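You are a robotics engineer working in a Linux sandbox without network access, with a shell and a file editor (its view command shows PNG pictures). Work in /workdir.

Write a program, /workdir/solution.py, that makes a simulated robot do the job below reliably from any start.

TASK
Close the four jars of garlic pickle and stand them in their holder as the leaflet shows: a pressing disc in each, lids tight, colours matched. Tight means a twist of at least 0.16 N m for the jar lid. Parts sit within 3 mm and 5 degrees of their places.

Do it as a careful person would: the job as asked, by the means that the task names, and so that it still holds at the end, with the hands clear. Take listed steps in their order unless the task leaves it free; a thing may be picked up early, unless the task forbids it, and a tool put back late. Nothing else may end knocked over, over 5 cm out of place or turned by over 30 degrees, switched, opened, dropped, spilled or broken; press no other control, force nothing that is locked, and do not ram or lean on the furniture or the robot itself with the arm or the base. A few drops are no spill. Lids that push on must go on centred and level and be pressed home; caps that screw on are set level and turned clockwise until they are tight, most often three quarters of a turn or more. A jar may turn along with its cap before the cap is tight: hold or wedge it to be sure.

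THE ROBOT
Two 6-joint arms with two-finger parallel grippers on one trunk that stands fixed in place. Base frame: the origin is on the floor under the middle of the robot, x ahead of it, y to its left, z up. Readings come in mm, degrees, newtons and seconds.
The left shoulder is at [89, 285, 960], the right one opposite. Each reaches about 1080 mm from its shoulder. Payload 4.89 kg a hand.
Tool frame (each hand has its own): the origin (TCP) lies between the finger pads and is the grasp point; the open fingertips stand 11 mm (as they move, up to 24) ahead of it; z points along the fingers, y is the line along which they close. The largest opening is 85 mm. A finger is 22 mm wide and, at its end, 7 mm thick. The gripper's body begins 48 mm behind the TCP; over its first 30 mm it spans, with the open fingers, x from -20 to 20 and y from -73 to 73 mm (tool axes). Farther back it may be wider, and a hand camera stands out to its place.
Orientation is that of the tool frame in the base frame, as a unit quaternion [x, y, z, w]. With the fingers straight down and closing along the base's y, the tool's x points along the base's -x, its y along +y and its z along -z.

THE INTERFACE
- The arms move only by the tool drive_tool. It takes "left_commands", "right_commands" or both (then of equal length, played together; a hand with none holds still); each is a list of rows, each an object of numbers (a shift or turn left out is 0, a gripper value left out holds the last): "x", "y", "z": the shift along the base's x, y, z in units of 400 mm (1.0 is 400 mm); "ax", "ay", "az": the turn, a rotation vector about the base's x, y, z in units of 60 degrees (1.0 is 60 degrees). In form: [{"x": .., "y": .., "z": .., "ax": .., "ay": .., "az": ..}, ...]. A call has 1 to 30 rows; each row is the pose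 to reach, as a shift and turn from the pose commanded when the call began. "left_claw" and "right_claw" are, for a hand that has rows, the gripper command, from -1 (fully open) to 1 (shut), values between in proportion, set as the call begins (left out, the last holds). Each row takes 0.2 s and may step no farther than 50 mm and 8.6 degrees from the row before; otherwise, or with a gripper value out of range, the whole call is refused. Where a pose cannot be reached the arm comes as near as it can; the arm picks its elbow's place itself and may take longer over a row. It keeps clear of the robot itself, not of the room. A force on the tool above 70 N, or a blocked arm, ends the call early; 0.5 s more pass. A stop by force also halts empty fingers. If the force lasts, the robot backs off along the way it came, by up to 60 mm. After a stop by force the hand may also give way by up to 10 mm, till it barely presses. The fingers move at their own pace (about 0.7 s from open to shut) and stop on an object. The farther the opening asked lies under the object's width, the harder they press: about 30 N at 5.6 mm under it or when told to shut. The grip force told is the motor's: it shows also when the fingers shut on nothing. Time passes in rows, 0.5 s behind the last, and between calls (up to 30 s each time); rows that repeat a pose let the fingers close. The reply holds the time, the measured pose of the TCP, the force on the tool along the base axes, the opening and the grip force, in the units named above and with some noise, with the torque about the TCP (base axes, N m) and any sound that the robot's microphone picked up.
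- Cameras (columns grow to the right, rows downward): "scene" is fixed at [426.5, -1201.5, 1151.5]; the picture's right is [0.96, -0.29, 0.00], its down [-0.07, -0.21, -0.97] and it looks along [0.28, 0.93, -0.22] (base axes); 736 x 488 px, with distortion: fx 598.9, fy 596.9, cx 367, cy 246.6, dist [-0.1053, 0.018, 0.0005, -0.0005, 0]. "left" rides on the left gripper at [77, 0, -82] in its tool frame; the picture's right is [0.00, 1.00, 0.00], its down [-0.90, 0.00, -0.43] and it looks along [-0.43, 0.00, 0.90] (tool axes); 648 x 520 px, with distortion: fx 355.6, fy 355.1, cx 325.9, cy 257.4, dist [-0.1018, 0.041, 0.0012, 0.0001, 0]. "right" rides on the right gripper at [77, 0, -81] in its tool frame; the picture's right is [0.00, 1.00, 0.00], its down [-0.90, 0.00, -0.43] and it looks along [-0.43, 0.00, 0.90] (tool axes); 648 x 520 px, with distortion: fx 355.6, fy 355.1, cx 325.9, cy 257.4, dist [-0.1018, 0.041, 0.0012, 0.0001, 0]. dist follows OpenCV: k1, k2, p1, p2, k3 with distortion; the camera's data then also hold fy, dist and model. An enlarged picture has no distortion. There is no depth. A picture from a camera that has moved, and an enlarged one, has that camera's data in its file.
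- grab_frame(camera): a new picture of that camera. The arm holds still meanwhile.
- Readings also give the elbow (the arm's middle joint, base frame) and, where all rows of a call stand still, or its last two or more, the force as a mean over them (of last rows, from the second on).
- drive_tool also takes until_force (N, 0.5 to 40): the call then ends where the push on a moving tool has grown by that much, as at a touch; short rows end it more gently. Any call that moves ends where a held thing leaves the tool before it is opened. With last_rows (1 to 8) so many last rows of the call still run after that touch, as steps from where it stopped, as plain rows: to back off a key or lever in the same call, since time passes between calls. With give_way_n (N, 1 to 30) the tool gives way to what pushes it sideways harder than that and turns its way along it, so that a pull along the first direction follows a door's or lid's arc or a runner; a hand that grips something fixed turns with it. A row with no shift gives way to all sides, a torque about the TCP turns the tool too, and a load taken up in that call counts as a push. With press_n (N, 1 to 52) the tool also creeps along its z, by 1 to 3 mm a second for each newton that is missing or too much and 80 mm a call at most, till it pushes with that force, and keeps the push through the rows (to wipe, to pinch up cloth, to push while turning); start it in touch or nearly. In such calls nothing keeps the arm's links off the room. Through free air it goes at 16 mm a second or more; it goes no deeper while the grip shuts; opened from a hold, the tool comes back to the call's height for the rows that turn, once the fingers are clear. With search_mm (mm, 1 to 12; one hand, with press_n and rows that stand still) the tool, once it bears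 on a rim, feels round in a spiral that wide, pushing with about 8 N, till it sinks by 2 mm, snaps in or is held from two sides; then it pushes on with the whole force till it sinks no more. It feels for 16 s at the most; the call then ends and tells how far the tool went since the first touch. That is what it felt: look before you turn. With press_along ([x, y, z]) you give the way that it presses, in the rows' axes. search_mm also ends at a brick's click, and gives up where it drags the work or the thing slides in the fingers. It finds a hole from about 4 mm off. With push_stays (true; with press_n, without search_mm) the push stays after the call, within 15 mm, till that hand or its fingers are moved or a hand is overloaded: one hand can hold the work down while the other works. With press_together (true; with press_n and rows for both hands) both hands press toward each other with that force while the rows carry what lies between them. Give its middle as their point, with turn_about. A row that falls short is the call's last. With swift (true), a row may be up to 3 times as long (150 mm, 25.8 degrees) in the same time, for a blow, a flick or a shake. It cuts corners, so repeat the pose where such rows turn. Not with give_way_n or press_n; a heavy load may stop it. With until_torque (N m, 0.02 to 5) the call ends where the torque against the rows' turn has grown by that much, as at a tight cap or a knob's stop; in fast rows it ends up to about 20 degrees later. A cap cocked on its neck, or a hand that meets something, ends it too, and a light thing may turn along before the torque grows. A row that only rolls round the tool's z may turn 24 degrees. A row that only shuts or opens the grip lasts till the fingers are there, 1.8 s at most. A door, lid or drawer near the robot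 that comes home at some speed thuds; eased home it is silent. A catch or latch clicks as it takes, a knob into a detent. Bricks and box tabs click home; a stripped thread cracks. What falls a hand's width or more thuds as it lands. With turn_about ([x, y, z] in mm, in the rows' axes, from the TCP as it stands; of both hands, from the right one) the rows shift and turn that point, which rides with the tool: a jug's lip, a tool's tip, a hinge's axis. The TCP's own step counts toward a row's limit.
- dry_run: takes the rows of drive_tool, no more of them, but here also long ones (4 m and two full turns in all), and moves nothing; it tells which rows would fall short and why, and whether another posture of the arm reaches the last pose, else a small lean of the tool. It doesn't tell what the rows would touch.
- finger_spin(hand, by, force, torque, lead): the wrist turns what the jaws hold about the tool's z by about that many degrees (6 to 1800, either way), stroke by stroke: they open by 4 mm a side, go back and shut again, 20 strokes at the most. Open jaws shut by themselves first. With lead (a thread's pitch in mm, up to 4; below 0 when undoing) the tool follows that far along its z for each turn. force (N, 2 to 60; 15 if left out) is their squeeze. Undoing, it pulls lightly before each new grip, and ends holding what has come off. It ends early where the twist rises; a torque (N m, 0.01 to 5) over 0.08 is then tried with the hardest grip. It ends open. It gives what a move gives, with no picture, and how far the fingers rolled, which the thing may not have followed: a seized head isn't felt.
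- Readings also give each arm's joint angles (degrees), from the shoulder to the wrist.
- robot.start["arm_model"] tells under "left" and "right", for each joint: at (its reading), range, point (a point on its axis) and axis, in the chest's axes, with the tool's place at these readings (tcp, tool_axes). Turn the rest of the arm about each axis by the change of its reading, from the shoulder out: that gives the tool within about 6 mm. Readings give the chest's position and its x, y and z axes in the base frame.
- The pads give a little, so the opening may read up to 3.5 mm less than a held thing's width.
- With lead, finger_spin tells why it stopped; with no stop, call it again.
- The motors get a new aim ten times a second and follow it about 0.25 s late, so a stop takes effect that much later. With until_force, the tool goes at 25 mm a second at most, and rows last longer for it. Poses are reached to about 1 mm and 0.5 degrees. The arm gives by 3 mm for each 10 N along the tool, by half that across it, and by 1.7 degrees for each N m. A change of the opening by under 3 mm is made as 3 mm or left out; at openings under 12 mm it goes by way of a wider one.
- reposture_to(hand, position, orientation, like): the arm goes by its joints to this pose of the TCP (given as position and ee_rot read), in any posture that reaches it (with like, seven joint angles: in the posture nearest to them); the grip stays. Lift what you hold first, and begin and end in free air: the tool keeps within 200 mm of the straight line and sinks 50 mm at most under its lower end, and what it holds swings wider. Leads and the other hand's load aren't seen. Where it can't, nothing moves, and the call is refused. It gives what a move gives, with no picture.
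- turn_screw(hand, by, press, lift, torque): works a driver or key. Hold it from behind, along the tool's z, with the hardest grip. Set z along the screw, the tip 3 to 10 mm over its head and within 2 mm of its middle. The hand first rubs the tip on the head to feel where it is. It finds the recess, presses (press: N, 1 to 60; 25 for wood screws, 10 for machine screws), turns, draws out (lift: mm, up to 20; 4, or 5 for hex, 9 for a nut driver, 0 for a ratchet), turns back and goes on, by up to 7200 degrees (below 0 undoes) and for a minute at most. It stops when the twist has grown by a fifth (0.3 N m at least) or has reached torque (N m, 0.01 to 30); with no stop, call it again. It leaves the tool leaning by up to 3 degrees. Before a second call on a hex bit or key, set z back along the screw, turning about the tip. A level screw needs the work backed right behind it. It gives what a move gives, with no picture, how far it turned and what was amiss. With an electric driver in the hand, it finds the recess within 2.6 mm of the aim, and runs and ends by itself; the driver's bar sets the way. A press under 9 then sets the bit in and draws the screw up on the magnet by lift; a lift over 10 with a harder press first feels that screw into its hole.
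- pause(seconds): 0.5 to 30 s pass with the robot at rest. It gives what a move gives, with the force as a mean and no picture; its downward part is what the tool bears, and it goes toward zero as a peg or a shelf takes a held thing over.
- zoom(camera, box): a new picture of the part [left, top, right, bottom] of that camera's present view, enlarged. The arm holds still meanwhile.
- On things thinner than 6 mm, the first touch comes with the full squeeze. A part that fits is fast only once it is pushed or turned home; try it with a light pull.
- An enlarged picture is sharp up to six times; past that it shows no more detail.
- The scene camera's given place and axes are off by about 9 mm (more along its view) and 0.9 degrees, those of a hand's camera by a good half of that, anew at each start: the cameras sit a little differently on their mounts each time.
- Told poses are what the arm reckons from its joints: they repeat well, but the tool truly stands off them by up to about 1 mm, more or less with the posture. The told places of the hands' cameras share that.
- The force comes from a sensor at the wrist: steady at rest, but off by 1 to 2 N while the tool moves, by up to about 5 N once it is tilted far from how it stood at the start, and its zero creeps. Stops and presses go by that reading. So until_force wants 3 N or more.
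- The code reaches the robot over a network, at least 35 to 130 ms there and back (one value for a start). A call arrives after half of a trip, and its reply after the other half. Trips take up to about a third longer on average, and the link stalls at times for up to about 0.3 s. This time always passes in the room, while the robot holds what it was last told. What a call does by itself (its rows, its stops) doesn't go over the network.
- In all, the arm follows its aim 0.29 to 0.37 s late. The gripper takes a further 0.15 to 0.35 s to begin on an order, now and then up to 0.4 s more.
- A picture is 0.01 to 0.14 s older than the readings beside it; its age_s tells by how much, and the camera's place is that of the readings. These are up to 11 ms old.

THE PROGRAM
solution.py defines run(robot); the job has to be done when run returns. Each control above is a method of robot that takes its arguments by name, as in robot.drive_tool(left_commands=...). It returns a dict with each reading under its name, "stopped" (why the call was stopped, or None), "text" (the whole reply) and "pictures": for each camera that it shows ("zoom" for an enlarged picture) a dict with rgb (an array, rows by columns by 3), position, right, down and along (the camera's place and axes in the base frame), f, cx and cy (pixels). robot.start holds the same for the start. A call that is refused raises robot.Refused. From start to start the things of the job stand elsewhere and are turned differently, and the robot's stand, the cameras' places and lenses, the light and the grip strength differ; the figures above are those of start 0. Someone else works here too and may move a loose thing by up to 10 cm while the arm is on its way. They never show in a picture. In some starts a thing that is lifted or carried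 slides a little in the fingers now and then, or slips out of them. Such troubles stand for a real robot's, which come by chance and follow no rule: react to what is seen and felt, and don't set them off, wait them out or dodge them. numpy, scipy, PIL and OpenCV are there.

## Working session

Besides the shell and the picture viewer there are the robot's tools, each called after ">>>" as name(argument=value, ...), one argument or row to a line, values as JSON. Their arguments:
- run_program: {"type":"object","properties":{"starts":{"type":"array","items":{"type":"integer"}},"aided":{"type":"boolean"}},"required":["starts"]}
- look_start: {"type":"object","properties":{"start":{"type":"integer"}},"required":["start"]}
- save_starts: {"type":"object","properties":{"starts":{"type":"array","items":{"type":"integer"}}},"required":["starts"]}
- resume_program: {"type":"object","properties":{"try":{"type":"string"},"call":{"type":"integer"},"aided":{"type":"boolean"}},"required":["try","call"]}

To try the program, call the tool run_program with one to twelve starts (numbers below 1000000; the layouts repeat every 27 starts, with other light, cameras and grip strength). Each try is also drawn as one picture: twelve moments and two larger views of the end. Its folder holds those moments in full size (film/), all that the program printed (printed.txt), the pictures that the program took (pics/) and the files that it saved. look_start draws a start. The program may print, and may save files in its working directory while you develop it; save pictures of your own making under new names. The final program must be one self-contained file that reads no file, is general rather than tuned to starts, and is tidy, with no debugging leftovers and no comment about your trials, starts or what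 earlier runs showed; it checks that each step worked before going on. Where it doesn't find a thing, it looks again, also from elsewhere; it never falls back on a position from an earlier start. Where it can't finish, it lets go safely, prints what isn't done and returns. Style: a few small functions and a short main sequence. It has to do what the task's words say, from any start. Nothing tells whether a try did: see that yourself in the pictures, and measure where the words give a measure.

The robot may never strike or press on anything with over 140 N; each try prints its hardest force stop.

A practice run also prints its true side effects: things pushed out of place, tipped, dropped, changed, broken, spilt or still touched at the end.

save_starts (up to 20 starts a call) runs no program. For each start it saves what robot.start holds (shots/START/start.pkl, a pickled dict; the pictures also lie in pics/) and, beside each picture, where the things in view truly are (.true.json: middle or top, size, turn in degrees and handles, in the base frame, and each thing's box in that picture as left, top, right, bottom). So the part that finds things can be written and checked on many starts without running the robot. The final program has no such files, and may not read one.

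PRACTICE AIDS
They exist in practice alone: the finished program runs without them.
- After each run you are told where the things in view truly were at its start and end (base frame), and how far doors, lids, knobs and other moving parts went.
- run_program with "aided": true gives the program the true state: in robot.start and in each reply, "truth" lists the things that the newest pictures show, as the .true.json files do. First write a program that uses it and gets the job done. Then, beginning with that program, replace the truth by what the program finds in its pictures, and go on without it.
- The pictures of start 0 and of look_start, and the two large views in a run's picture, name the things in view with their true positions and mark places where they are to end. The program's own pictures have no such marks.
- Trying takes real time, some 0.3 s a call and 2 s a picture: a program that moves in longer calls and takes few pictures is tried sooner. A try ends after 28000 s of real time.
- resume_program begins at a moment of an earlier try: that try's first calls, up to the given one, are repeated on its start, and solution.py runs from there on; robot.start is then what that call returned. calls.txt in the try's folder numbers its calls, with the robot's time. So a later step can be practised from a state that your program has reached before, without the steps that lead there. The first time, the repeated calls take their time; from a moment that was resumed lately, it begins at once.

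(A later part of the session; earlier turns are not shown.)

```bash
cd /workdir; for s in 215 219 223 220 218; do echo "=== $s"; cat runs/045_start$s/printed.txt | head -30; ls runs/045_start$s; ls runs/045_start$s/pics | tr '\n' ' ' | head -c 3000; echo; done
```

```text
=== 215
Setback: the left hand did not get there: stopped in row 5 (left hand): the held thing left the tool; the commanded pose is now the measured one.
Setback: the blue lid does not go down.
calls.txt
film
film.png
pics
printed.txt
solution.py
000_left.json 000_left.png 000_right.json 000_right.png 000_scene.json 000_scene.png 003_left.json 003_left.png 006_left.json 006_left.png 010_left.json 010_left.png 012_left.json 012_left.png 016_left.json 016_left.png 018_left.json 018_left.png 021_left.json 021_left.png 023_left.json 023_left.png 025_left.json 025_left.png 028_left.json 028_left.png 031_right.json 031_right.png 034_right.json 034_right.png 038_right.json 038_right.png 040_right.json 040_right.png 044_right.json 044_right.png 046_right.json 046_right.png 049_right.json 049_right.png 051_right.json 051_right.png 053_right.json 053_right.png 056_right.json 056_right.png 062_zoom.json 062_zoom.png 067_zoom.json 067_zoom.png 070_zoom.json 070_zoom.png 073_zoom.json 073_zoom.png 075_zoom.json 075_zoom.png 082_zoom.json 082_zoom.png 086_zoom.json 086_zoom.png 091_zoom.json 091_zoom.png 098_left.json 098_left.png 100_left.json 100_left.png 103_left.json 103_left.png 105_left.json 105_left.png 107_left.json 107_left.png 109_left.json 109_left.png 113_right.json 113_right.png 115_right.json 115_right.png 117_right.json 117_right.png 120_right.json 120_right.png 122_right.json 122_right.png 124_right.json 124_right.png 149_left.json 149_left.png 151_left.json 151_left.png 154_left.json 154_left.png 156_left.json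 156_left.png 158_left.json 158_left.png 160_left.json 160_left.png 163_right.json 163_right.png 166_right.json 166_right.png 168_right.json 168_right.png 170_right.json 170_right.png 172_right.json 172_right.png 174_right.json 174_right.png 178_zoom.json 178_zoom.png 182_zoom.json 182_zoom.png 185_zoom.json 185_zoom.png 188_zoom.json 188_zoom.png 190_zoom.json 190_zoom.png 194_zoom.json 194_zoom.png 199_zoom.json 199_zoom.png 203_zoom.json 203_zoom.png 208_zoom.json 208_zoom.png 211_zoom.json 211_zoom.png 213_zoom.json 213_zoom.png 215_zoom.json 215_zoom.png 220_zoom.json 220_zoom.png 224_zoom.json 224_zoom.png 228_zoom.json 228_zoom.png 233_zoom.json 233_zoom.png 236_zoom.json 236_zoom.png 238_zoom.json 238_zoom.png 240_zoom.json 240_zoom.png 247_zoom.json 247_zoom.png 251_zoom.json 251_zoom.png 255_zoom.json 255_zoom.png 259_zoom.json 259_zoom.png 261_zoom.json 261_zoom.png 263_zoom.json 263_zoom.png 269_zoom.json 269_zoom.png 272_zoom.json 272_zoom.png 277_zoom.json 277_zoom.png 280_zoom.json 280_zoom.png 282_zoom.json 282_zoom.png 284_zoom.json 284_zoom.png 291_zoom.json 291_zoom.png 295_zoom.json 295_zoom.png 299_zoom.json 299_zoom.png 302_zoom.json 302_zoom.png 304_zoom.json 304_zoom.png 307_zoom.json 307_zoom.png 313_zoom.json 313_zoom.png 316_zoom.json 316_zoom.png 320_zoom.json 320_zoom.png 324_zoom.json 324_zoom.png 326_zoom.json 326_zoom.png 328_zoom.json 328_zoom.png 334_zoom.json 334_zoom.png 338_zoom.json 338_zoom.png 343_zoom.json 343_zoom.png 346_zoom.json 346_zoom.png 348_zoom.json 348_zoom.png 350_zoom.json 350_zoom.png 356_zoom.json 356_zoom.png 361_zoom.json 361_zoom.png 365_zoom.json 365_zoom.png 368_zoom.json 368_zoom.png 370_zoom.json 370_zoom.png 372_zoom.
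=== 219
Setback: the yellow disc is not where it should be.
calls.txt
film
film.png
pics
printed.txt
solution.py
000_left.json 000_left.png 000_right.json 000_right.png 000_scene.json 000_scene.png 003_left.json 003_left.png 006_left.json 006_left.png 010_left.json 010_left.png 012_left.json 012_left.png 016_left.json 016_left.png 018_left.json 018_left.png 021_left.json 021_left.png 023_left.json 023_left.png 025_left.json 025_left.png 028_left.json 028_left.png 031_right.json 031_right.png 034_right.json 034_right.png 038_right.json 038_right.png 040_right.json 040_right.png 044_right.json 044_right.png 046_right.json 046_right.png 049_right.json 049_right.png 051_right.json 051_right.png 053_right.json 053_right.png 056_right.json 056_right.png 062_zoom.json 062_zoom.png 067_zoom.json 067_zoom.png 070_zoom.json 070_zoom.png 073_zoom.json 073_zoom.png 075_zoom.json 075_zoom.png 082_zoom.json 082_zoom.png 086_zoom.json 086_zoom.png 091_zoom.json 091_zoom.png 094_zoom.json 094_zoom.png 097_zoom.json 097_zoom.png 099_zoom.json 099_zoom.png 106_zoom.json 106_zoom.png 110_zoom.json 110_zoom.png 114_zoom.json 114_zoom.png 118_zoom.json 118_zoom.png 120_zoom.json 120_zoom.png 122_zoom.json 122_zoom.png 129_zoom.json 129_zoom.png 134_zoom.json 134_zoom.png 138_zoom.json 138_zoom.png 142_zoom.json 142_zoom.png 144_zoom.json 144_zoom.png 146_zoom.json 146_zoom.png 153_zoom.json 153_zoom.png 158_zoom.json 158_zoom.png 162_zoom.json 162_zoom.png 165_zoom.json 165_zoom.png 168_zoom.json 168_zoom.png 170_zoom.json 170_zoom.png 176_zoom.json 176_zoom.png 180_zoom.json 180_zoom.png 183_left.json 183_left.png 185_left.json 185_left.png 187_left.json 187_left.png 189_left.json 189_left.png 192_left.json 192_left.png 194_left.json 194_left.png 197_right.json 197_right.png 199_right.json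 199_right.png 201_right.json 201_right.png 203_right.json 203_right.png 206_right.json 206_right.png 208_right.json 208_right.png 212_zoom.json 212_zoom.png 217_zoom.json 217_zoom.png 220_zoom.json 220_zoom.png 222_zoom.json 222_zoom.png 224_zoom.json 224_zoom.png 231_zoom.json 231_zoom.png 235_zoom.json 235_zoom.png 240_zoom.json 240_zoom.png 243_zoom.json 243_zoom.png 245_zoom.json 245_zoom.png 247_zoom.json 247_zoom.png 254_zoom.json 254_zoom.png 257_zoom.json 257_zoom.png 261_zoom.json 261_zoom.png 264_zoom.json 264_zoom.png 266_zoom.json 266_zoom.png 269_zoom.json 269_zoom.png 275_zoom.json 275_zoom.png 280_zoom.json 280_zoom.png 284_zoom.json 284_zoom.png 287_zoom.json 287_zoom.png 289_zoom.json 289_zoom.png 291_zoom.json 291_zoom.png 296_zoom.json 296_zoom.png 298_zoom.json 298_zoom.png 302_zoom.json 302_zoom.png 307_zoom.json 307_zoom.png 311_zoom.json 311_zoom.png 314_zoom.json 314_zoom.png 316_zoom.json 316_zoom.png 318_zoom.json 318_zoom.png 325_zoom.json 325_zoom.png 328_zoom.json 328_zoom.png 332_zoom.json 332_zoom.png 335_zoom.json 335_zoom.png 337_zoom.json 337_zoom.png 339_zoom.json 339_zoom.png 346_zoom.json 346_zoom.png 350_zoom.json 350_zoom.png 354_zoom.json 354_zoom.png 357_zoom.json 357_zoom.png 360_zoom.json 360_zoom.png 362_zoom.json 362_zoom.png 368_zoom.json 368_zoo
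=== 223
calls.txt
film
film.png
pics
printed.txt
solution.py
000_left.json 000_left.png 000_right.json 000_right.png 000_scene.json 000_scene.png 003_left.json 003_left.png 006_left.json 006_left.png 010_left.json 010_left.png 012_left.json 012_left.png 016_left.json 016_left.png 018_left.json 018_left.png 021_left.json 021_left.png 023_left.json 023_left.png 025_left.json 025_left.png 028_left.json 028_left.png 032_right.json 032_right.png 035_right.json 035_right.png 039_right.json 039_right.png 041_right.json 041_right.png 045_right.json 045_right.png 047_right.json 047_right.png 050_right.json 050_right.png 052_right.json 052_right.png 054_right.json 054_right.png 057_right.json 057_right.png 061_zoom.json 061_zoom.png 066_zoom.json 066_zoom.png 070_zoom.json 070_zoom.png 072_zoom.json 072_zoom.png 074_zoom.json 074_zoom.png 082_zoom.json 082_zoom.png 087_zoom.json 087_zoom.png 092_zoom.json 092_zoom.png 095_zoom.json 095_zoom.png 098_zoom.json 098_zoom.png 100_zoom.json 100_zoom.png 107_zoom.json 107_zoom.png 111_zoom.json 111_zoom.png 115_zoom.json 115_zoom.png 119_zoom.json 119_zoom.png 121_zoom.json 121_zoom.png 123_zoom.json 123_zoom.png 128_zoom.json 128_zoom.png 133_zoom.json 133_zoom.png 137_zoom.json 137_zoom.png 142_zoom.json 142_zoom.png 145_zoom.json 145_zoom.png 147_zoom.json 147_zoom.png 149_zoom.json 149_zoom.png 154_zoom.json 154_zoom.png 159_zoom.json 159_zoom.png 163_zoom.json 163_zoom.png 168_zoom.json 168_zoom.png 171_zoom.json 171_zoom.png 173_zoom.json 173_zoom.png 175_zoom.json 175_zoom.png 182_zoom.json 182_zoom.png 185_zoom.json 185_zoom.png 190_zoom.json 190_zoom.png 193_zoom.json 193_zoom.png 195_zoom.json 195_zoom.png 197_zoom.json 197_zoom.png 204_zoom.json 204_zoom.png 208_zoom.json 208_zoom.png 213_zoom.json 213_zoom.png 216_zoom.json 216_zoom.png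 218_zoom.json 218_zoom.png 220_zoom.json 220_zoom.png 227_zoom.json 227_zoom.png 230_zoom.json 230_zoom.png 234_zoom.json 234_zoom.png 238_zoom.json 238_zoom.png 240_zoom.json 240_zoom.png 242_zoom.json 242_zoom.png 248_zoom.json 248_zoom.png 253_zoom.json 253_zoom.png 257_zoom.json 257_zoom.png 260_zoom.json 260_zoom.png 262_zoom.json 262_zoom.png 265_zoom.json 265_zoom.png 271_zoom.json 271_zoom.png 275_zoom.json 275_zoom.png 280_zoom.json 280_zoom.png 283_zoom.json 283_zoom.png 285_zoom.json 285_zoom.png 287_zoom.json 287_zoom.png 293_zoom.json 293_zoom.png 297_zoom.json 297_zoom.png 301_zoom.json 301_zoom.png 304_zoom.json 304_zoom.png 306_zoom.json 306_zoom.png 308_zoom.json 308_zoom.png 315_zoom.json 315_zoom.png 319_zoom.json 319_zoom.png 323_zoom.json 323_zoom.png 326_zoom.json 326_zoom.png 329_zoom.json 329_zoom.png 331_zoom.json 331_zoom.png 337_zoom.json 337_zoom.png 340_zoom.json 340_zoom.png 344_zoom.json 344_zoom.png 348_zoom.json 348_zoom.png 350_zoom.json 350_zoom.png 356_zoom.json 356_zoom.png 359_zoom.json 359_zoom.png 366_zoom.json 366_zoom.png 432_zoom.json 432_zoom.png 436_zoom.json 436_zoom.png 440_zoom.json 440_zoom.png 443_zoom.json 443_zoom.png 445_zoom.json 445_zoom.png 447_zoom.json 447_zoom.png 454_zo
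=== 220
calls.txt
film
film.png
pics
printed.txt
solution.py
000_left.json 000_left.png 000_right.json 000_right.png 000_scene.json 000_scene.png 003_left.json 003_left.png 007_left.json 007_left.png 011_left.json 011_left.png 014_left.json 014_left.png 017_left.json 017_left.png 020_left.json 020_left.png 022_left.json 022_left.png 024_left.json 024_left.png 027_left.json 027_left.png 029_left.json 029_left.png 033_right.json 033_right.png 036_right.json 036_right.png 040_right.json 040_right.png 043_right.json 043_right.png 046_right.json 046_right.png 049_right.json 049_right.png 051_right.json 051_right.png 053_right.json 053_right.png 056_right.json 056_right.png 058_right.json 058_right.png 062_zoom.json 062_zoom.png 067_zoom.json 067_zoom.png 071_zoom.json 071_zoom.png 073_zoom.json 073_zoom.png 075_zoom.json 075_zoom.png 083_zoom.json 083_zoom.png 088_zoom.json 088_zoom.png 093_zoom.json 093_zoom.png 096_zoom.json 096_zoom.png 099_zoom.json 099_zoom.png 101_zoom.json 101_zoom.png 108_zoom.json 108_zoom.png 112_zoom.json 112_zoom.png 116_zoom.json 116_zoom.png 120_zoom.json 120_zoom.png 122_zoom.json 122_zoom.png 124_zoom.json 124_zoom.png 131_zoom.json 131_zoom.png 136_zoom.json 136_zoom.png 140_zoom.json 140_zoom.png 144_zoom.json 144_zoom.png 146_zoom.json 146_zoom.png 148_zoom.json 148_zoom.png 155_zoom.json 155_zoom.png 160_zoom.json 160_zoom.png 164_zoom.json 164_zoom.png 167_zoom.json 167_zoom.png 170_zoom.json 170_zoom.png 172_zoom.json 172_zoom.png 178_zoom.json 178_zoom.png 182_zoom.json 182_zoom.png 186_zoom.json 186_zoom.png 189_zoom.json 189_zoom.png 192_zoom.json 192_zoom.png 194_zoom.json 194_zoom.png 200_zoom.json 200_zoom.png 205_zoom.json 205_zoom.png 209_zoom.json 209_zoom.png 212_zoom.json 212_zoom.png 215_zoom.json 215_zoom.png 217_zoom.json 217_zoom.png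 223_zoom.json 223_zoom.png 227_zoom.json 227_zoom.png 231_zoom.json 231_zoom.png 234_zoom.json 234_zoom.png 236_zoom.json 236_zoom.png 238_zoom.json 238_zoom.png 245_zoom.json 245_zoom.png 249_zoom.json 249_zoom.png 254_zoom.json 254_zoom.png 257_zoom.json 257_zoom.png 259_zoom.json 259_zoom.png 261_zoom.json 261_zoom.png 267_zoom.json 267_zoom.png 272_zoom.json 272_zoom.png 276_zoom.json 276_zoom.png 279_zoom.json 279_zoom.png 281_zoom.json 281_zoom.png 284_zoom.json 284_zoom.png 290_zoom.json 290_zoom.png 293_zoom.json 293_zoom.png 297_zoom.json 297_zoom.png 301_zoom.json 301_zoom.png 303_zoom.json 303_zoom.png 305_zoom.json 305_zoom.png 311_zoom.json 311_zoom.png 316_zoom.json 316_zoom.png 320_zoom.json 320_zoom.png 323_zoom.json 323_zoom.png 325_zoom.json 325_zoom.png 327_zoom.json 327_zoom.png 334_zoom.json 334_zoom.png 337_zoom.json 337_zoom.png 341_zoom.json 341_zoom.png 344_zoom.json 344_zoom.png 346_zoom.json 346_zoom.png 353_zoom.json 353_zoom.png 356_zoom.json 356_zoom.png 362_zoom.json 362_zoom.png 429_zoom.json 429_zoom.png 433_zoom.json 433_zoom.png 437_zoom.json 437_zoom.png 440_zoom.json 440_zoom.png 442_zoom.json 442_zoom.png 444_zoom.json 444_zoom.png 450_zoom.json 450_zoom.png 454_zoom.json 454_zoom.png 458_zo
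=== 218
Setback: the left hand did not get there: stopped in row 6 (left hand): the held thing left the tool; the commanded pose is now the measured one.
Setback: the red lid does not go down.
calls.txt
film
film.png
pics
printed.txt
solution.py
000_left.json 000_left.png 000_right.json 000_right.png 000_scene.json 000_scene.png 003_left.json 003_left.png 006_left.json 006_left.png 010_left.json 010_left.png 013_left.json 013_left.png 016_left.json 016_left.png 019_left.json 019_left.png 021_left.json 021_left.png 023_left.json 023_left.png 026_left.json 026_left.png 028_left.json 028_left.png 032_right.json 032_right.png 035_right.json 035_right.png 039_right.json 039_right.png 042_right.json 042_right.png 045_right.json 045_right.png 048_right.json 048_right.png 050_right.json 050_right.png 052_right.json 052_right.png 055_right.json 055_right.png 057_right.json 057_right.png 063_zoom.json 063_zoom.png 068_zoom.json 068_zoom.png 072_zoom.json 072_zoom.png 074_zoom.json 074_zoom.png 076_zoom.json 076_zoom.png 084_zoom.json 084_zoom.png 087_zoom.json 087_zoom.png 092_zoom.json 092_zoom.png 096_zoom.json 096_zoom.png 098_zoom.json 098_zoom.png 100_zoom.json 100_zoom.png 105_zoom.json 105_zoom.png 110_zoom.json 110_zoom.png 113_zoom.json 113_zoom.png 118_zoom.json 118_zoom.png 122_zoom.json 122_zoom.png 124_zoom.json 124_zoom.png 126_zoom.json 126_zoom.png 133_zoom.json 133_zoom.png 138_zoom.json 138_zoom.png 142_zoom.json 142_zoom.png 146_zoom.json 146_zoom.png 148_zoom.json 148_zoom.png 150_zoom.json 150_zoom.png 155_zoom.json 155_zoom.png 159_zoom.json 159_zoom.png 164_zoom.json 164_zoom.png 168_zoom.json 168_zoom.png 171_zoom.json 171_zoom.png 174_zoom.json 174_zoom.png 176_zoom.json 176_zoom.png 182_zoom.json 182_zoom.png 186_zoom.json 186_zoom.png 190_zoom.json 190_zoom.png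 197_left.json 197_left.png 199_left.json 199_left.png 201_left.json 201_left.png 203_left.json 203_left.png 205_left.json 205_left.png 207_left.json 207_left.png 211_right.json 211_right.png 213_right.json 213_right.png 215_right.json 215_right.png 217_right.json 217_right.png 219_right.json 219_right.png 221_right.json 221_right.png 226_zoom.json 226_zoom.png 230_zoom.json 230_zoom.png 233_zoom.json 233_zoom.png 236_zoom.json 236_zoom.png 238_zoom.json 238_zoom.png 244_zoom.json 244_zoom.png 249_zoom.json 249_zoom.png 253_zoom.json 253_zoom.png 256_zoom.json 256_zoom.png 258_zoom.json 258_zoom.png 260_zoom.json 260_zoom.png 267_zoom.json 267_zoom.png 270_zoom.json 270_zoom.png 274_zoom.json 274_zoom.png 277_zoom.json 277_zoom.png 280_zoom.json 280_zoom.png 282_zoom.json 282_zoom.png 288_zoom.json 288_zoom.png 293_zoom.json 293_zoom.png 297_zoom.json 297_zoom.png 300_zoom.json 300_zoom.png 302_zoom.json 302_zoom.png 304_zoom.json 304_zoom.png 309_zoom.json 309_zoom.png 311_zoom.json 311_zoom.png 313_zoom.json 313_zoom.png 317_zoom.json 317_zoom.png 325_left.json 325_left.png 327_left.json 327_left.png 329_left.json 329_left.png 331_left.json 331_left.png 334_left.json 334_left.png 336_left.json 336_left.png 339_right.json 339_right.png 341_right.json 341_right.png 343_right.json 343_right.png 345_right.json 345_right.png 347_right.json 347_right.png 349_right.json 349_right.png 354_zoom.json 354_zoom.png 358_zoom.
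```

```bash
cd /workdir; sed -n 1,520p solution.py
```

```text
"""Close four pickle jars and stand them in their holder, as the leaflet shows.

Lengths are in mm and angles in degrees, in the base frame. A thing's place is the middle of its underside.
"""
from contextlib import contextmanager, suppress
from dataclasses import dataclass, replace
from functools import cached_property
from itertools import product

import cv2
import numpy as np
from scipy.optimize import least_squares, linear_sum_assignment
from scipy.spatial.transform import Rotation

UP = np.array([0.0, 0.0, 1.0])
TABLE = 740.0
HOLDER_TOP, WELL_DEPTH, WELL_PITCH = TABLE + 24, 18.0, 72.0
PICKLE_LEVEL, LID_LOOSE, LID_TIGHT = 60.0, 72.7, 68.7  # heights of a disc and a lid over their jar's underside
LABEL = 31.5  # the height of its middle on a jar
THREAD_PITCH = 4.0
TIGHT = 0.16  # N m
TRAVEL, OVER_JARS = TABLE + 178, TABLE + 112  # heights at which the TCP and what it holds clear the jars
COLOURS = ("red", "yellow", "green", "blue")  # in the order of the wells
HUES = {"red": (0, 14), "yellow": (46, 13), "green": (135, 35), "blue": (220, 30), "wood": (25, 12),
        "any": (0, 180)}


@dataclass(frozen=True)
class Shape:
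    height: float
    radius: float
    circles: tuple  # (radius, height, weight) of the edges that a camera sees
    match: float  # how well they match at the least
    width: float = 52.0  # where the fingers take it
    depth: float = 40.0  # how far the fingertips reach below its top
    bite: float = 0.0  # how far they reach past the pads' first touch
    opening: float = 68.0  # of the fingers on their way down to it
    release: float = 61.0  # of the fingers when they let go
    waist: float = 42.0  # the height at which they take it when it has fallen over
    slack: float = 0.0  # how far it may then still lean when they let go


NECK = ((19.0, 66.0, 1), (19.2, 79.0, 1), (21.6, 79.0, 1))
SHAPES = {
    "well": Shape(WELL_DEPTH, 26.8, ((26.8, WELL_DEPTH, 1),), 0.8),
    "jar": Shape(79.0, 26.0, (*NECK, (26.0, 58.5, 1)), 0.6),
    "packed jar": Shape(79.0, 26.0, (*NECK, (17.6, 63.0, 0.5), (5.9, 78.0, 0.5)), 0.55),  # with its disc
    "capped jar": Shape(86.2, 26.0, ((24.9, 86.2, 1),), 0.8, depth=47.0),  # its lid is set on but not turned
    "closed jar": Shape(82.2, 26.0, ((24.9, 82.2, 1),), 0.8, depth=43.0),
    "disc": Shape(18.0, 17.5, ((17.6, 3.0, 1), (5.9, 18.0, 1)), 0.64, 12.0, 8.0, 2.8, 28.0, 16.0, 1.5, 40.0),
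    "rim": Shape(3.0, 1.5, (), 0.0, waist=0.0),  # of a disc that lies overturned in its jar
    "lid": Shape(13.5, 25.0, ((24.9, 13.5, 1),), 0.8, 50.0, 11.5, 2.8, 64.0, 59.0, 6.8, 60.0),
}


@dataclass(eq=False)
class Thing:
    kind: str
    colour: str  # a disc goes by the colour of its jar
    place: np.ndarray = None  # None while it is not known
    seated: bool = False  # in the holder
    axis: np.ndarray = None  # toward its top, if it has fallen over
    doubtful: bool = False  # its top may be at the other end

    @property
    def shape(self):
        shape = SHAPES[self.kind]
        if self.axis is None:
            return shape
        width = 2 * shape.radius
        return replace(shape, width=width, depth=40.0, opening=max(width + 22, 44), release=width + 10)

    def __str__(self):
        return f"{self.colour} {self.kind}"


def heading(angle):
    """The level unit vector at this angle from the base's x."""
    a = np.radians(angle)
    return np.stack([np.cos(a), np.sin(a), 0 * a], -1)


def azimuth_of(vector):
    return np.degrees(np.arctan2(vector[1], vector[0]))


def unit(vectors):
    return vectors / np.linalg.norm(vectors, axis=-1, keepdims=True)


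def is_near(place, other, distance):
    """Whether two places lie within a distance as seen from above."""
    return other is not None and np.hypot(place[0] - other[0], place[1] - other[1]) < distance


RING = heading(np.arange(0, 360, 5.0))


# ---------------------------------------------------------------- seeing

class Picture:
    """A hand camera's picture. Its colours are scaled so that the table is (1, 1, 1)."""

    def __init__(self, data, mount, grey):
        self.rgb = data["rgb"].astype(np.float32) / np.float32(grey)
        self.told_place = np.array(data["position"], float)
        self.told_axes = Rotation.from_matrix(np.array([data["right"], data["down"], data["along"]]).T).as_matrix()
        self.focus = np.array([data["f"], data.get("fy", data["f"])])
        self.middle = np.array([data["cx"], data["cy"]])
        self.dist = data.get("dist", np.zeros(5))
        self.correct(mount)

    def correct(self, mount):
        """Apply the shift and turn by which the camera sits off its told place."""
        self.place = self.told_place + self.told_axes @ mount[:3]
        self.axes = self.told_axes @ Rotation.from_rotvec(mount[3:], degrees=True).as_matrix()
        return self

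    def pixels(self, points):
        q = (points - self.place) @ self.axes
        x, y = np.clip(np.moveaxis(q[..., :2] / np.maximum(q[..., 2:], 1), -1, 0), -1.5, 1.5)
        k1, k2, p1, p2, _ = self.dist
        r = x * x + y * y
        gain = 1 + k1 * r + k2 * r * r
        return self.middle + self.focus * np.stack([x * gain + 2 * p1 * x * y + p2 * (r + 2 * x * x),
                                                    y * gain + 2 * p2 * x * y + p1 * (r + 2 * y * y)], -1)

    def sample(self, points, image=None):
        """The image's values at a 2-D array of points; NaN outside the picture."""
        return cv2.remap(self.rgb if image is None else image, self.pixels(points).astype(np.float32), None,
                         cv2.INTER_LINEAR, borderValue=(np.nan,) * 4)

    @cached_property
    def masks(self):
        """For each colour: 1 where a whole picture shows it, 0 where not, NaN where the open fingers are."""
        rgb = cv2.GaussianBlur(self.rgb, (0, 0), 0.7)
        masks = {name: has_colour(rgb, name) for name in HUES}
        light = rgb.mean(-1)
        table = np.where(masks["any"] | (light < 0.6), 1, light)
        relative = light * 100 / cv2.medianBlur(np.clip(table * 100, 1, 255).astype(np.uint8), 91)
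        bright = np.uint8(~masks["any"] & (relative > 1.16))
        masks["white"] = cv2.morphologyEx(bright, cv2.MORPH_CLOSE, np.ones((15, 15)))
        masks["solid"] = has_colour(cv2.GaussianBlur(rgb, (0, 0), 1.5), "any", 0.1) | (abs(relative - 0.9) > 0.33)
        masks["light"] = light * ~masks["any"]
        slope = np.hypot(*np.gradient(np.log(light + 0.15)))
        masks["edges"] = slope / (slope + 0.02)
        row, column = np.indices(light.shape)
        hidden = (row > self.middle[1] + 55) & (abs(column - self.middle[0]) > 105)
        return {name: np.where(hidden, np.nan, mask).astype(np.float32) for name, mask in masks.items()}


def has_colour(rgb, name, least=0.22):
    hue, saturation, value = np.moveaxis(cv2.cvtColor(np.nan_to_num(rgb), cv2.COLOR_RGB2HSV), -1, 0)
    middle, spread = HUES[name]
    return (saturation > least) & (value > 0.12) & (abs((hue - middle + 180) % 360 - 180) <= spread)


def edge_strength(picture, places, circles, gap):
    """How strongly the picture shows those circles round each of the places."""
    total = 0.0
    for radius, height, weight in circles:
        inner, outer = (picture.sample(places[:, None] + height * UP + RING * (radius + d)) for d in (-gap, gap))
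        step = np.nan_to_num(np.linalg.norm(np.log((outer + 0.15) / (inner + 0.15)), axis=-1))
        total += weight * (step / (step + 0.15)).mean(1)
    return total / sum(weight for _, _, weight in circles)


def fit(picture, circles, place, room):
    """Where the circles match best and how well, within a room (across the picture, along it, up) round a place."""
    along, best = unit(np.cross(UP, picture.axes[:, 0])), place[None]
    for step, gap, keep in ((1.0, 1.0, 40), (0.33, 0.5, 1), (0.1, 0.4, 1)):
        shifts = np.stack(np.meshgrid(*(np.arange(-n, n + 1) * step for n in np.round(np.divide(room, step)))), -1)
        places = (best[:, None] + shifts.reshape(-1, 3) @ [np.cross(along, UP), along, UP]).reshape(-1, 3)
        strength = edge_strength(picture, places, circles, gap)
        best, room = places[np.argsort(-strength)[:keep]], np.minimum(room, np.array([0.7, 0.7, 1.0]) * step)
    return best[0], 2 * strength.max() - edge_strength(picture, best + 2.5 * RING[::9], circles, gap).mean()


JAR_LOOK = ("solid", 24, 60)  # colour, radius and height of the round patch by which a jar is found
ALL_ROUND = np.arange(0, 360, 22.5)
CELL = 2.0
GRID = np.stack(np.meshgrid(np.arange(580, 1220, CELL), np.arange(-560, 640, CELL), [0.0], indexing="ij"), -1)[:, :, 0]


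def cells_near(place, distance):
    return np.linalg.norm((GRID - place)[..., :2], axis=-1) < distance


def plan_views(pictures, colour, height):
    """Each picture's mask of that colour, as seen from above on a level plane."""
    return np.array([p.sample(GRID + height * UP, p.masks[colour]) for p in pictures])


def agreed(views):
    """The share of the pictures that show the colour at each cell, among those that see the cell."""
    return np.nansum(views, 0) / np.maximum(np.isfinite(views).sum(0), 1).astype(np.float32)


def roundness(pictures, colour, radius, height):
    """How well the pictures agree on a round patch of that colour at each cell. Glare or a jar may spoil one."""
    r = np.hypot(*np.mgrid[-17:18, -17:18]) * CELL
    inside, outside = r < radius - 2, (r > radius + 2) & (r < radius + 8)
    kernel = inside / inside.sum() - 0.7 * outside / outside.sum()
    views = plan_views(pictures, colour, TABLE + height)
    seen = np.array([cv2.erode(np.isfinite(view).astype(np.uint8), inside.astype(np.uint8)) for view in views]) > 0
    scores = np.array([cv2.filter2D(np.nan_to_num(view), -1, kernel) for view in views])
    count = seen.sum(0)
    worst = np.where(seen, scores, 1).min(0) * (count > 2)
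    return ((scores * seen).sum(0) - worst) / np.maximum(count - (count > 2), 2)


def wells_of(holder):
    """The places of the wells' floors for a holder (x, y of the middle of its row of wells, turn)."""
    return np.array([holder[0], holder[1], HOLDER_TOP - WELL_DEPTH]) + np.outer(
        np.arange(-1.5, 2) * WELL_PITCH, heading(holder[2]))


def holder_axes(holder, points):
    """Coordinates along the holder from its red end to its blue, and across it away from its labels."""
    offset = points - [holder[0], holder[1], 0]
    return offset @ heading(holder[2]), offset @ heading(holder[2] + 90)


def find_holder(pictures):
    """Match the wooden block and its strip of coloured labels; None if they are not there."""
    wood, *labels = (agreed(plan_views(pictures, name, HOLDER_TOP)) for name in ("wood",) + COLOURS)
    patch = np.stack([*np.mgrid[-85:86, -85:86] * CELL, np.zeros((171, 171))], -1)

    def match(turn):
        along, across = holder_axes((0, 0, turn), patch)
        block = (abs(along) < 148) & (abs(across - 3) < 33)
        border = (abs(along) < 165) & (abs(across + 8) < 62) & ~((abs(along) < 153) & (abs(across + 8) < 49))
        score = cv2.filter2D(wood, -1, block / block.sum() - border / border.sum())
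        for k, view in enumerate(labels):
            label = (abs(along - (k - 1.5) * WELL_PITCH) < 26) & (abs(across + 41) < 6)
            score += cv2.filter2D(view, -1, label / label.sum() / 4)
        return score.max(), (*GRID.reshape(-1, 3)[score.argmax(), :2], turn)

    turn = max(map(match, range(-180, 180, 8)))[1][2]
    score, holder = max(map(match, range(turn - 6, turn + 7, 2)))
    return np.array(holder) if score > 0.9 else None


def fit_mount(pictures, holder):
    """Find how a camera sits on its mount from the wells in pictures taken with different rolls of the hand."""
    guess = np.r_[np.zeros(6), holder]
    for span, least in ((22, 0.35), (12, 0.45), (6, 0.6), (3, 0.7)):
        seen = []
        for picture in pictures:
            for k, well in enumerate(wells_of(guess[6:])):
                place, match = fit(picture.correct(guess[:6]), SHAPES["well"].circles, well, (span, span, 0))
                if match > least:
                    seen.append((picture, k, picture.pixels(place + WELL_DEPTH * UP)))
        if len(seen) < 8:
            return None

        def misses(x):
            rims = wells_of(x[6:]) + WELL_DEPTH * UP
            return np.concatenate([p.correct(x[:6]).pixels(rims[k]) - pixel for p, k, pixel in seen])

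        guess = least_squares(misses, guess, loss="soft_l1", f_scale=0.3).x
    return (guess[:6], guess[6:]) if np.median(abs(misses(guess))) < 0.5 else None


def label_votes(pictures, jar):
    """How much of each colour the pictures show on the stripes of a jar's label."""
    votes = np.zeros(len(COLOURS))
    for picture in pictures:
        facing = RING[RING @ (picture.place - jar) > 90]
        if len(facing):
            rgb = picture.sample(jar + facing * SHAPES["jar"].radius + np.outer([15, 18, 37, 40], UP)[:, None])
            votes += [has_colour(rgb, name).sum() for name in COLOURS]
    return votes / max(votes.sum(), 1)


def find_leaflet(pictures, holder):
    """The cells behind the leaflet's foot, which is a long step up in brightness."""
    light = agreed(plan_views(pictures, "light", TABLE + 2))
    before = np.roll(light, 6, 0)
    foot = (light > 1.15) & (light > 1.2 * before) & (before > 0.55) & (GRID[..., 0] > holder[0])
    _, patches, sizes, _ = cv2.connectedComponentsWithStats(foot.astype(np.uint8))
    wide = np.flatnonzero(sizes[1:, cv2.CC_STAT_WIDTH] * CELL > 70) + 1
    return np.maximum.accumulate(np.isin(patches, wide), 0)


def on_rings(pictures, mask, middles, axes, radius, offsets, spokes=(-65, -35, 0, 35, 65)):
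    """How much of a mask the pictures show on rings at offsets along some axes. Spoke 0 faces the camera."""
    values = []
    for picture in pictures:
        aside = unit(np.cross(axes, picture.place - middles))
        arc = radius * heading(spokes)[:, :2] @ np.stack([np.cross(aside, axes), aside], 1)
        values += [picture.sample((middles + offset * axes)[:, None] + arc, picture.masks[mask]) for offset in offsets]
    values = np.hstack(values)
    return np.nansum(values, 1) / np.maximum(np.isfinite(values).sum(1), 3 * len(spokes) * len(offsets))


def best_pose(score, points, upright=1.0):
    """Refine many guesses of a thing's middle, near some points, and of its axis. Tells the best score with them."""
    chance = np.random.default_rng(0)
    middles, axes = chance.choice(points, 12000), unit(chance.normal(0, (1, 1, upright), (12000, 3)))
    for spread in np.geomspace(5, 0.3, 13):
        scores = score(middles, axes)
        best = np.argsort(-scores)[:40].repeat(25)
        found = scores.max(), middles[best[0]], axes[best[0]]
        middles = middles[best] + chance.normal(0, spread, (len(best), 3))
        axes = unit(axes[best] + chance.normal(0, spread / 30, middles.shape))
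    return found


def find_fallen(pictures, free, jar):
    """Give a jar its place and axis if it lies on the free cells."""
    def banding(labels, axes):  # a label's two stripes, the pale band between them and the pickle beyond
        stripes, between, pickle = (on_rings(pictures, mask, labels, axes, 26, offsets) for mask, offsets in (
            (jar.colour, (-14.5, -8, 8, 14.5)), (jar.colour, (-3.5, 3.5)), ("solid", (-22.5, 22.5))))
        lowest = labels[:, 2] - LABEL * abs(axes[:, 2]) - jar.shape.radius * np.hypot(axes[:, 0], axes[:, 1])
        return (stripes - between) * pickle * (lowest > TABLE - 4)

    cells = GRID[free & (agreed(plan_views(pictures, jar.colour, TABLE + 45)) > 0.4)]
    if not len(cells):
        return
    score, label, axis = best_pose(banding, np.vstack([cells + (TABLE + z) * UP for z in (26, 29, 34, 41, 52)]), 0.4)
    mouths = on_rings(pictures, "edges" if jar.kind == "jar" else jar.colour, label, np.array([axis, -axis]), 21.6,
                      (38.5, 42.5, 46.5))
    if score > 0.55 and abs(axis[2]) < 0.9:
        jar.axis, jar.doubtful = axis if mouths[0] > mouths[1] else -axis, np.ptp(mouths) < 0.12
        jar.place = label - LABEL * jar.axis


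def find_perched(pictures, well, jar):
    """Give a lidded jar its place and axis if it leans in its well or stands on the well's rim."""
    near, heights = cells_near(well, 60), np.arange(86, 114, 4)
    scores = np.array([roundness(pictures, jar.colour, 25, height)[near] for height in heights])
    level, cell = np.unravel_index(scores.argmax(), scores.shape)
    top = GRID[near][cell] + (TABLE + heights[level]) * UP
    if scores.max() > 0.6 and np.linalg.norm(top - well - jar.shape.height * UP) > 12:
        jar.axis = unit(top - well)
        jar.place = top - jar.shape.height * jar.axis


def find_stray(pictures, free, lid):
    """Give a lid its place and axis if it stands on its edge, leans on something or lies on top of it."""
    def outline(middles, axes):
        within, around = (on_rings(pictures, lid.colour, middles, axes, radius, offsets, ALL_ROUND[::2])
                          for radius, offsets in ((23, (-6, 6)), (30, (-4, 4))))
        return within - 0.6 * around

    points = np.vstack([GRID[free & (agreed(plan_views(pictures, lid.colour, z)) > 0.6)] + z * UP
                        for z in TABLE + np.arange(8, 105, 6)])
    if not len(points):
        return
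    score, middle, axis = best_pose(outline, points)
    if score > 0.45:
        lid.axis = axis if axis[2] > 0 else -axis
        lid.place = middle - lid.shape.waist * lid.axis


def find_overturned(pictures, free, disc, height=0.0):
    """Give a disc its place and axis if it lies on its rim and its knob, at a height over the free cells."""
    white = cv2.dilate(agreed(plan_views(pictures, "white", TABLE + height + 20)), np.ones((15, 15)))
    cells = GRID[free][np.argsort(-(roundness(pictures, "edges", 21, height + 12) * white)[free])[:300]]
    plates = (cells + (TABLE + height + 14.5) * UP).repeat(36, 0)
    axes = np.tile(unit(RING[::2] - 0.84 * UP), (len(cells), 1))
    rings = ((1, "edges", 17.5, 0), (-1, "edges", 26, 0), (1, "light", 16, 0), (-1, "light", 21, 0),  # the rim
             (0.3, "edges", 6, 15), (-0.3, "edges", 6, -18), (-1, "white", 35, 0))  # the knob; nothing white around
    scores = sum(weight * on_rings(pictures, mask, plates, axes, radius, [offset], ALL_ROUND)
                 for weight, mask, radius, offset in rings)
    best = np.argsort(-scores)[:10]
    if scores.max() > 0.35:
        disc.axis = unit(axes[best].mean(0))
        disc.place = plates[best].mean(0) - disc.shape.waist * disc.axis


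def shows_disc(pictures, jar):
    """Whether there is something white in the mouth of a seated jar."""
    return jar.seated and on_rings(pictures, "white", jar.place + 70 * UP, UP[None], 10, [0], ALL_ROUND)[0] > 0.4


def shows_inside(pictures, lid):
    """Whether a lid lies upside down, which shows by the edges of its inner wall."""
    top = lid.place + lid.shape.height * UP
    wall, floor = (on_rings(pictures, "edges", top, UP[None], radius, [0], ALL_ROUND)[0] for radius in (16, 6))
    return wall - floor > 0.08


def clear_of(things):
    """The cells that none of these things covers."""
    free = np.ones(GRID.shape[:2], bool)
    for thing in things:
        if thing.place is not None:
            middle = thing.place + (0 if thing.axis is None else thing.shape.height / 2 * thing.axis)
            free &= ~cells_near(middle, thing.shape.radius + 9)
    return free


def find_loose(pictures, free, things):
    """Give the things their places if they stand upright on the free cells."""
    looks = {t: ("white", 17.5, 3) if t.kind == "disc" else (t.colour, 25, 12) if t.kind == "lid" else JAR_LOOK
             for t in things}
    scores = {look: roundness(pictures, *look) * free for look in set(looks.values())}
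    if JAR_LOOK in scores:  # a jar reaches down to the table
        scores[JAR_LOOK] *= cv2.blur(agreed(plan_views(pictures, "solid", TABLE + 15)), (15, 15))
    found = {look: [] for look in scores}
    while scores:
        look = max(scores, key=lambda look: scores[look].max())
        if scores[look].max() < (0.53 if look == JAR_LOOK else 0.75):
            del scores[look]
            continue
        found[look].append(GRID.reshape(-1, 3)[scores[look].argmax()] + TABLE * UP)
        scores = {other: score * ~cells_near(found[look][-1], look[1] + other[1] - 2) for other, score in scores.items()
                  if len(found[other]) < list(looks.values()).count(other)}
    for look, places in found.items():
        alike = [t for t in things if looks[t] == look]
        places.sort(key=lambda place: -place[1])
        if look == JAR_LOOK and places:
            votes = np.array([label_votes(pictures, place) for place in places])
            pairs = zip(*linear_sum_assignment(-votes[:, [COLOURS.index(t.colour) for t in alike]]))
        else:  # if one is missing, it is the one that was last in hand
            pairs = enumerate(range(len(alike) - len(places), len(alike)))
        for j, k in pairs:
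            alike[k].place = places[j]


# ---------------------------------------------------------------- moving

class Setback(Exception):
    """A step did not go as it should."""


def orientation(angles):
    """The tool's axes with the fingers leaning toward an azimuth by a tilt, and rolled about themselves.

    At roll 0 the camera is under the leaning hand, at 180 over it; the fingers close level in both.
    """
    azimuth, tilt, roll = angles
    return Rotation.from_euler("ZYZ", [azimuth, -tilt, roll], degrees=True).as_matrix() @ np.diag([-1.0, 1.0, -1.0])


def fingertip(opening):
    """How far the fingertips stand ahead of the TCP."""
    return 11 + 0.93 * (np.sqrt(57.15 ** 2 - (opening / 2 - 4.9) ** 2) - 43)


def grasp_point(thing, angles):
    """The TCP that puts the pads of a leaning hand across the middle of a thing."""
    shape, tilt, tip = thing.shape, np.radians(abs(angles[1])), fingertip(thing.shape.width)
    over_corner = tip * np.cos(tilt) + 11 * np.sin(tilt)
    if thing.axis is not None:
        tcp = thing.place + shape.waist * thing.axis - (tip - 0.4 * shape.radius) * orientation(angles)[:, 2]
        return np.r_[tcp[:2], max(tcp[2], TABLE + 2 + over_corner)]
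    corner = thing.place + (shape.height - shape.depth) * UP - shape.bite / np.tan(tilt) * heading(angles[0])
    return corner + over_corner * UP - (tip * np.sin(tilt) - 11 * np.cos(tilt)) * heading(angles[0])


def hand_spheres(opening):
    """Spheres (x, y, z, radius) in the tool frame that cover the fingers, the gripper and its camera."""
    half, tip = opening / 2, fingertip(opening)
    links = [((half + 4, tip - 4), (half + 6, tip - 30), 7, 4.5), ((half + 8, tip - 30), (half + 26, tip - 51), 7, 7),
             ((half + 26, tip - 51), (62, -76), 7, 7), ((half + 8, tip - 45), (13, -77), 13, 7),
             ((14, -85), (14, -100), 0, 30), ((0, -125), (0, -242), 0, 42)]
    spheres = [(x, side * y, z, radius) for start, end, wide, radius in links for y, z in np.linspace(start, end, 5)
               for x in {-wide, wide} for side in (-1, 1)]
    return np.array(spheres + [(82, 0, -105, 22)] + [(-42, y, z, 16) for y in (-13, 13) for z in (-100, -120)])


class Hand:
    CAMERA = np.array([77.0, 0.0, -81.5])

    def __init__(self, robot, name):
        self.robot, self.name, self.side = robot, name, 1 if name == "left" else -1
        self.shoulder = np.array(robot.start["arm_model"][name]["point"][0]) + robot.start["chest position"]
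        self.read(robot.start)
        self.angles = np.array([0.0, 0.0, np.degrees(np.arctan2(-self.axes[0, 1], self.axes[1, 1]))])
        self.mount, self.grey = np.zeros(6), None
        self.view = None  # the camera's place and axes in the tool frame, with its lens

    def read(self, reply):
        self.place = np.array(reply[self.name + "_position"], float)
        self.axes = Rotation.from_quat(reply[self.name + "_ee_rot"]).as_matrix()
        self.opening = reply[self.name + "_gripper_width"]
        self.twists = {name: reply[name + "_moment"][2] for name in ("left", "right")}  # about the upright
        return reply

    def own(self, azimuth, tilt, roll=180):
        """Angles given for the left hand, mirrored for the right."""
        return np.array([self.side * azimuth, tilt, self.side * roll], float)

    def drive(self, steps, opening=None, **options):
        """Drive through steps (shift, turn) from the present pose. Tells why it stopped early, if it did."""
        if opening is not None:
            options[self.name + "_claw"] = 1 - 2 * opening / 85
        rows = [dict(zip(("x", "y", "z", "ax", "ay", "az"), [*shift / 400, *turn / 60])) for shift, turn in steps]
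        reply = self.read(self.robot.drive_tool(**{self.name + "_commands": rows}, **options))
        return reply["stopped"]

    def move(self, place, angles=None, step=40.0, **options):
        """Go along a straight line. Tells why it stopped early, if it did."""
        angles = self.angles if angles is None else angles
        count = int(max(np.linalg.norm(place - self.place) / step, abs(angles - self.angles).sum() / 7.5)) + 1
        path = list(zip(np.linspace(self.place, place, count + 1), np.linspace(self.angles, angles, count + 1)))[1:]
        for first in range(0, count, 20):
            part = path[first:first + 20]
            stopped = self.drive([(p - self.place, Rotation.from_matrix(orientation(a) @ self.axes.T).as_rotvec(True))
                                  for p, a in part + part[-1:]], **options)
            self.angles = min([self.angles] + [a for _, a in part], key=lambda a: abs(orientation(a) - self.axes).sum())
            if stopped:
                return stopped
        self.angles = angles
        return None

    def turn(self, centre, angle, step, sink=0.0, **options):
        """Swing the leaning hand round an upright axis, along the lids' thread and lower by sink."""
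        turns = np.linspace(0, angle, int(abs(angle) / step) + 2)[1:]
        steps = [((THREAD_PITCH * turn / 360 - sink) * UP, turn * UP) for turn in [*turns, angle]]
        stopped = self.drive(steps, turn_about=(centre - self.place).tolist(), **options)
        self.angles = np.r_[azimuth_of(self.axes[:, 2]), self.angles[1:]]
        return stopped

    def press(self, **options):
        self.drive([(np.zeros(3), np.zeros(3))] * 12, press_n=9, press_along=[0, 0, -1], **options)
```

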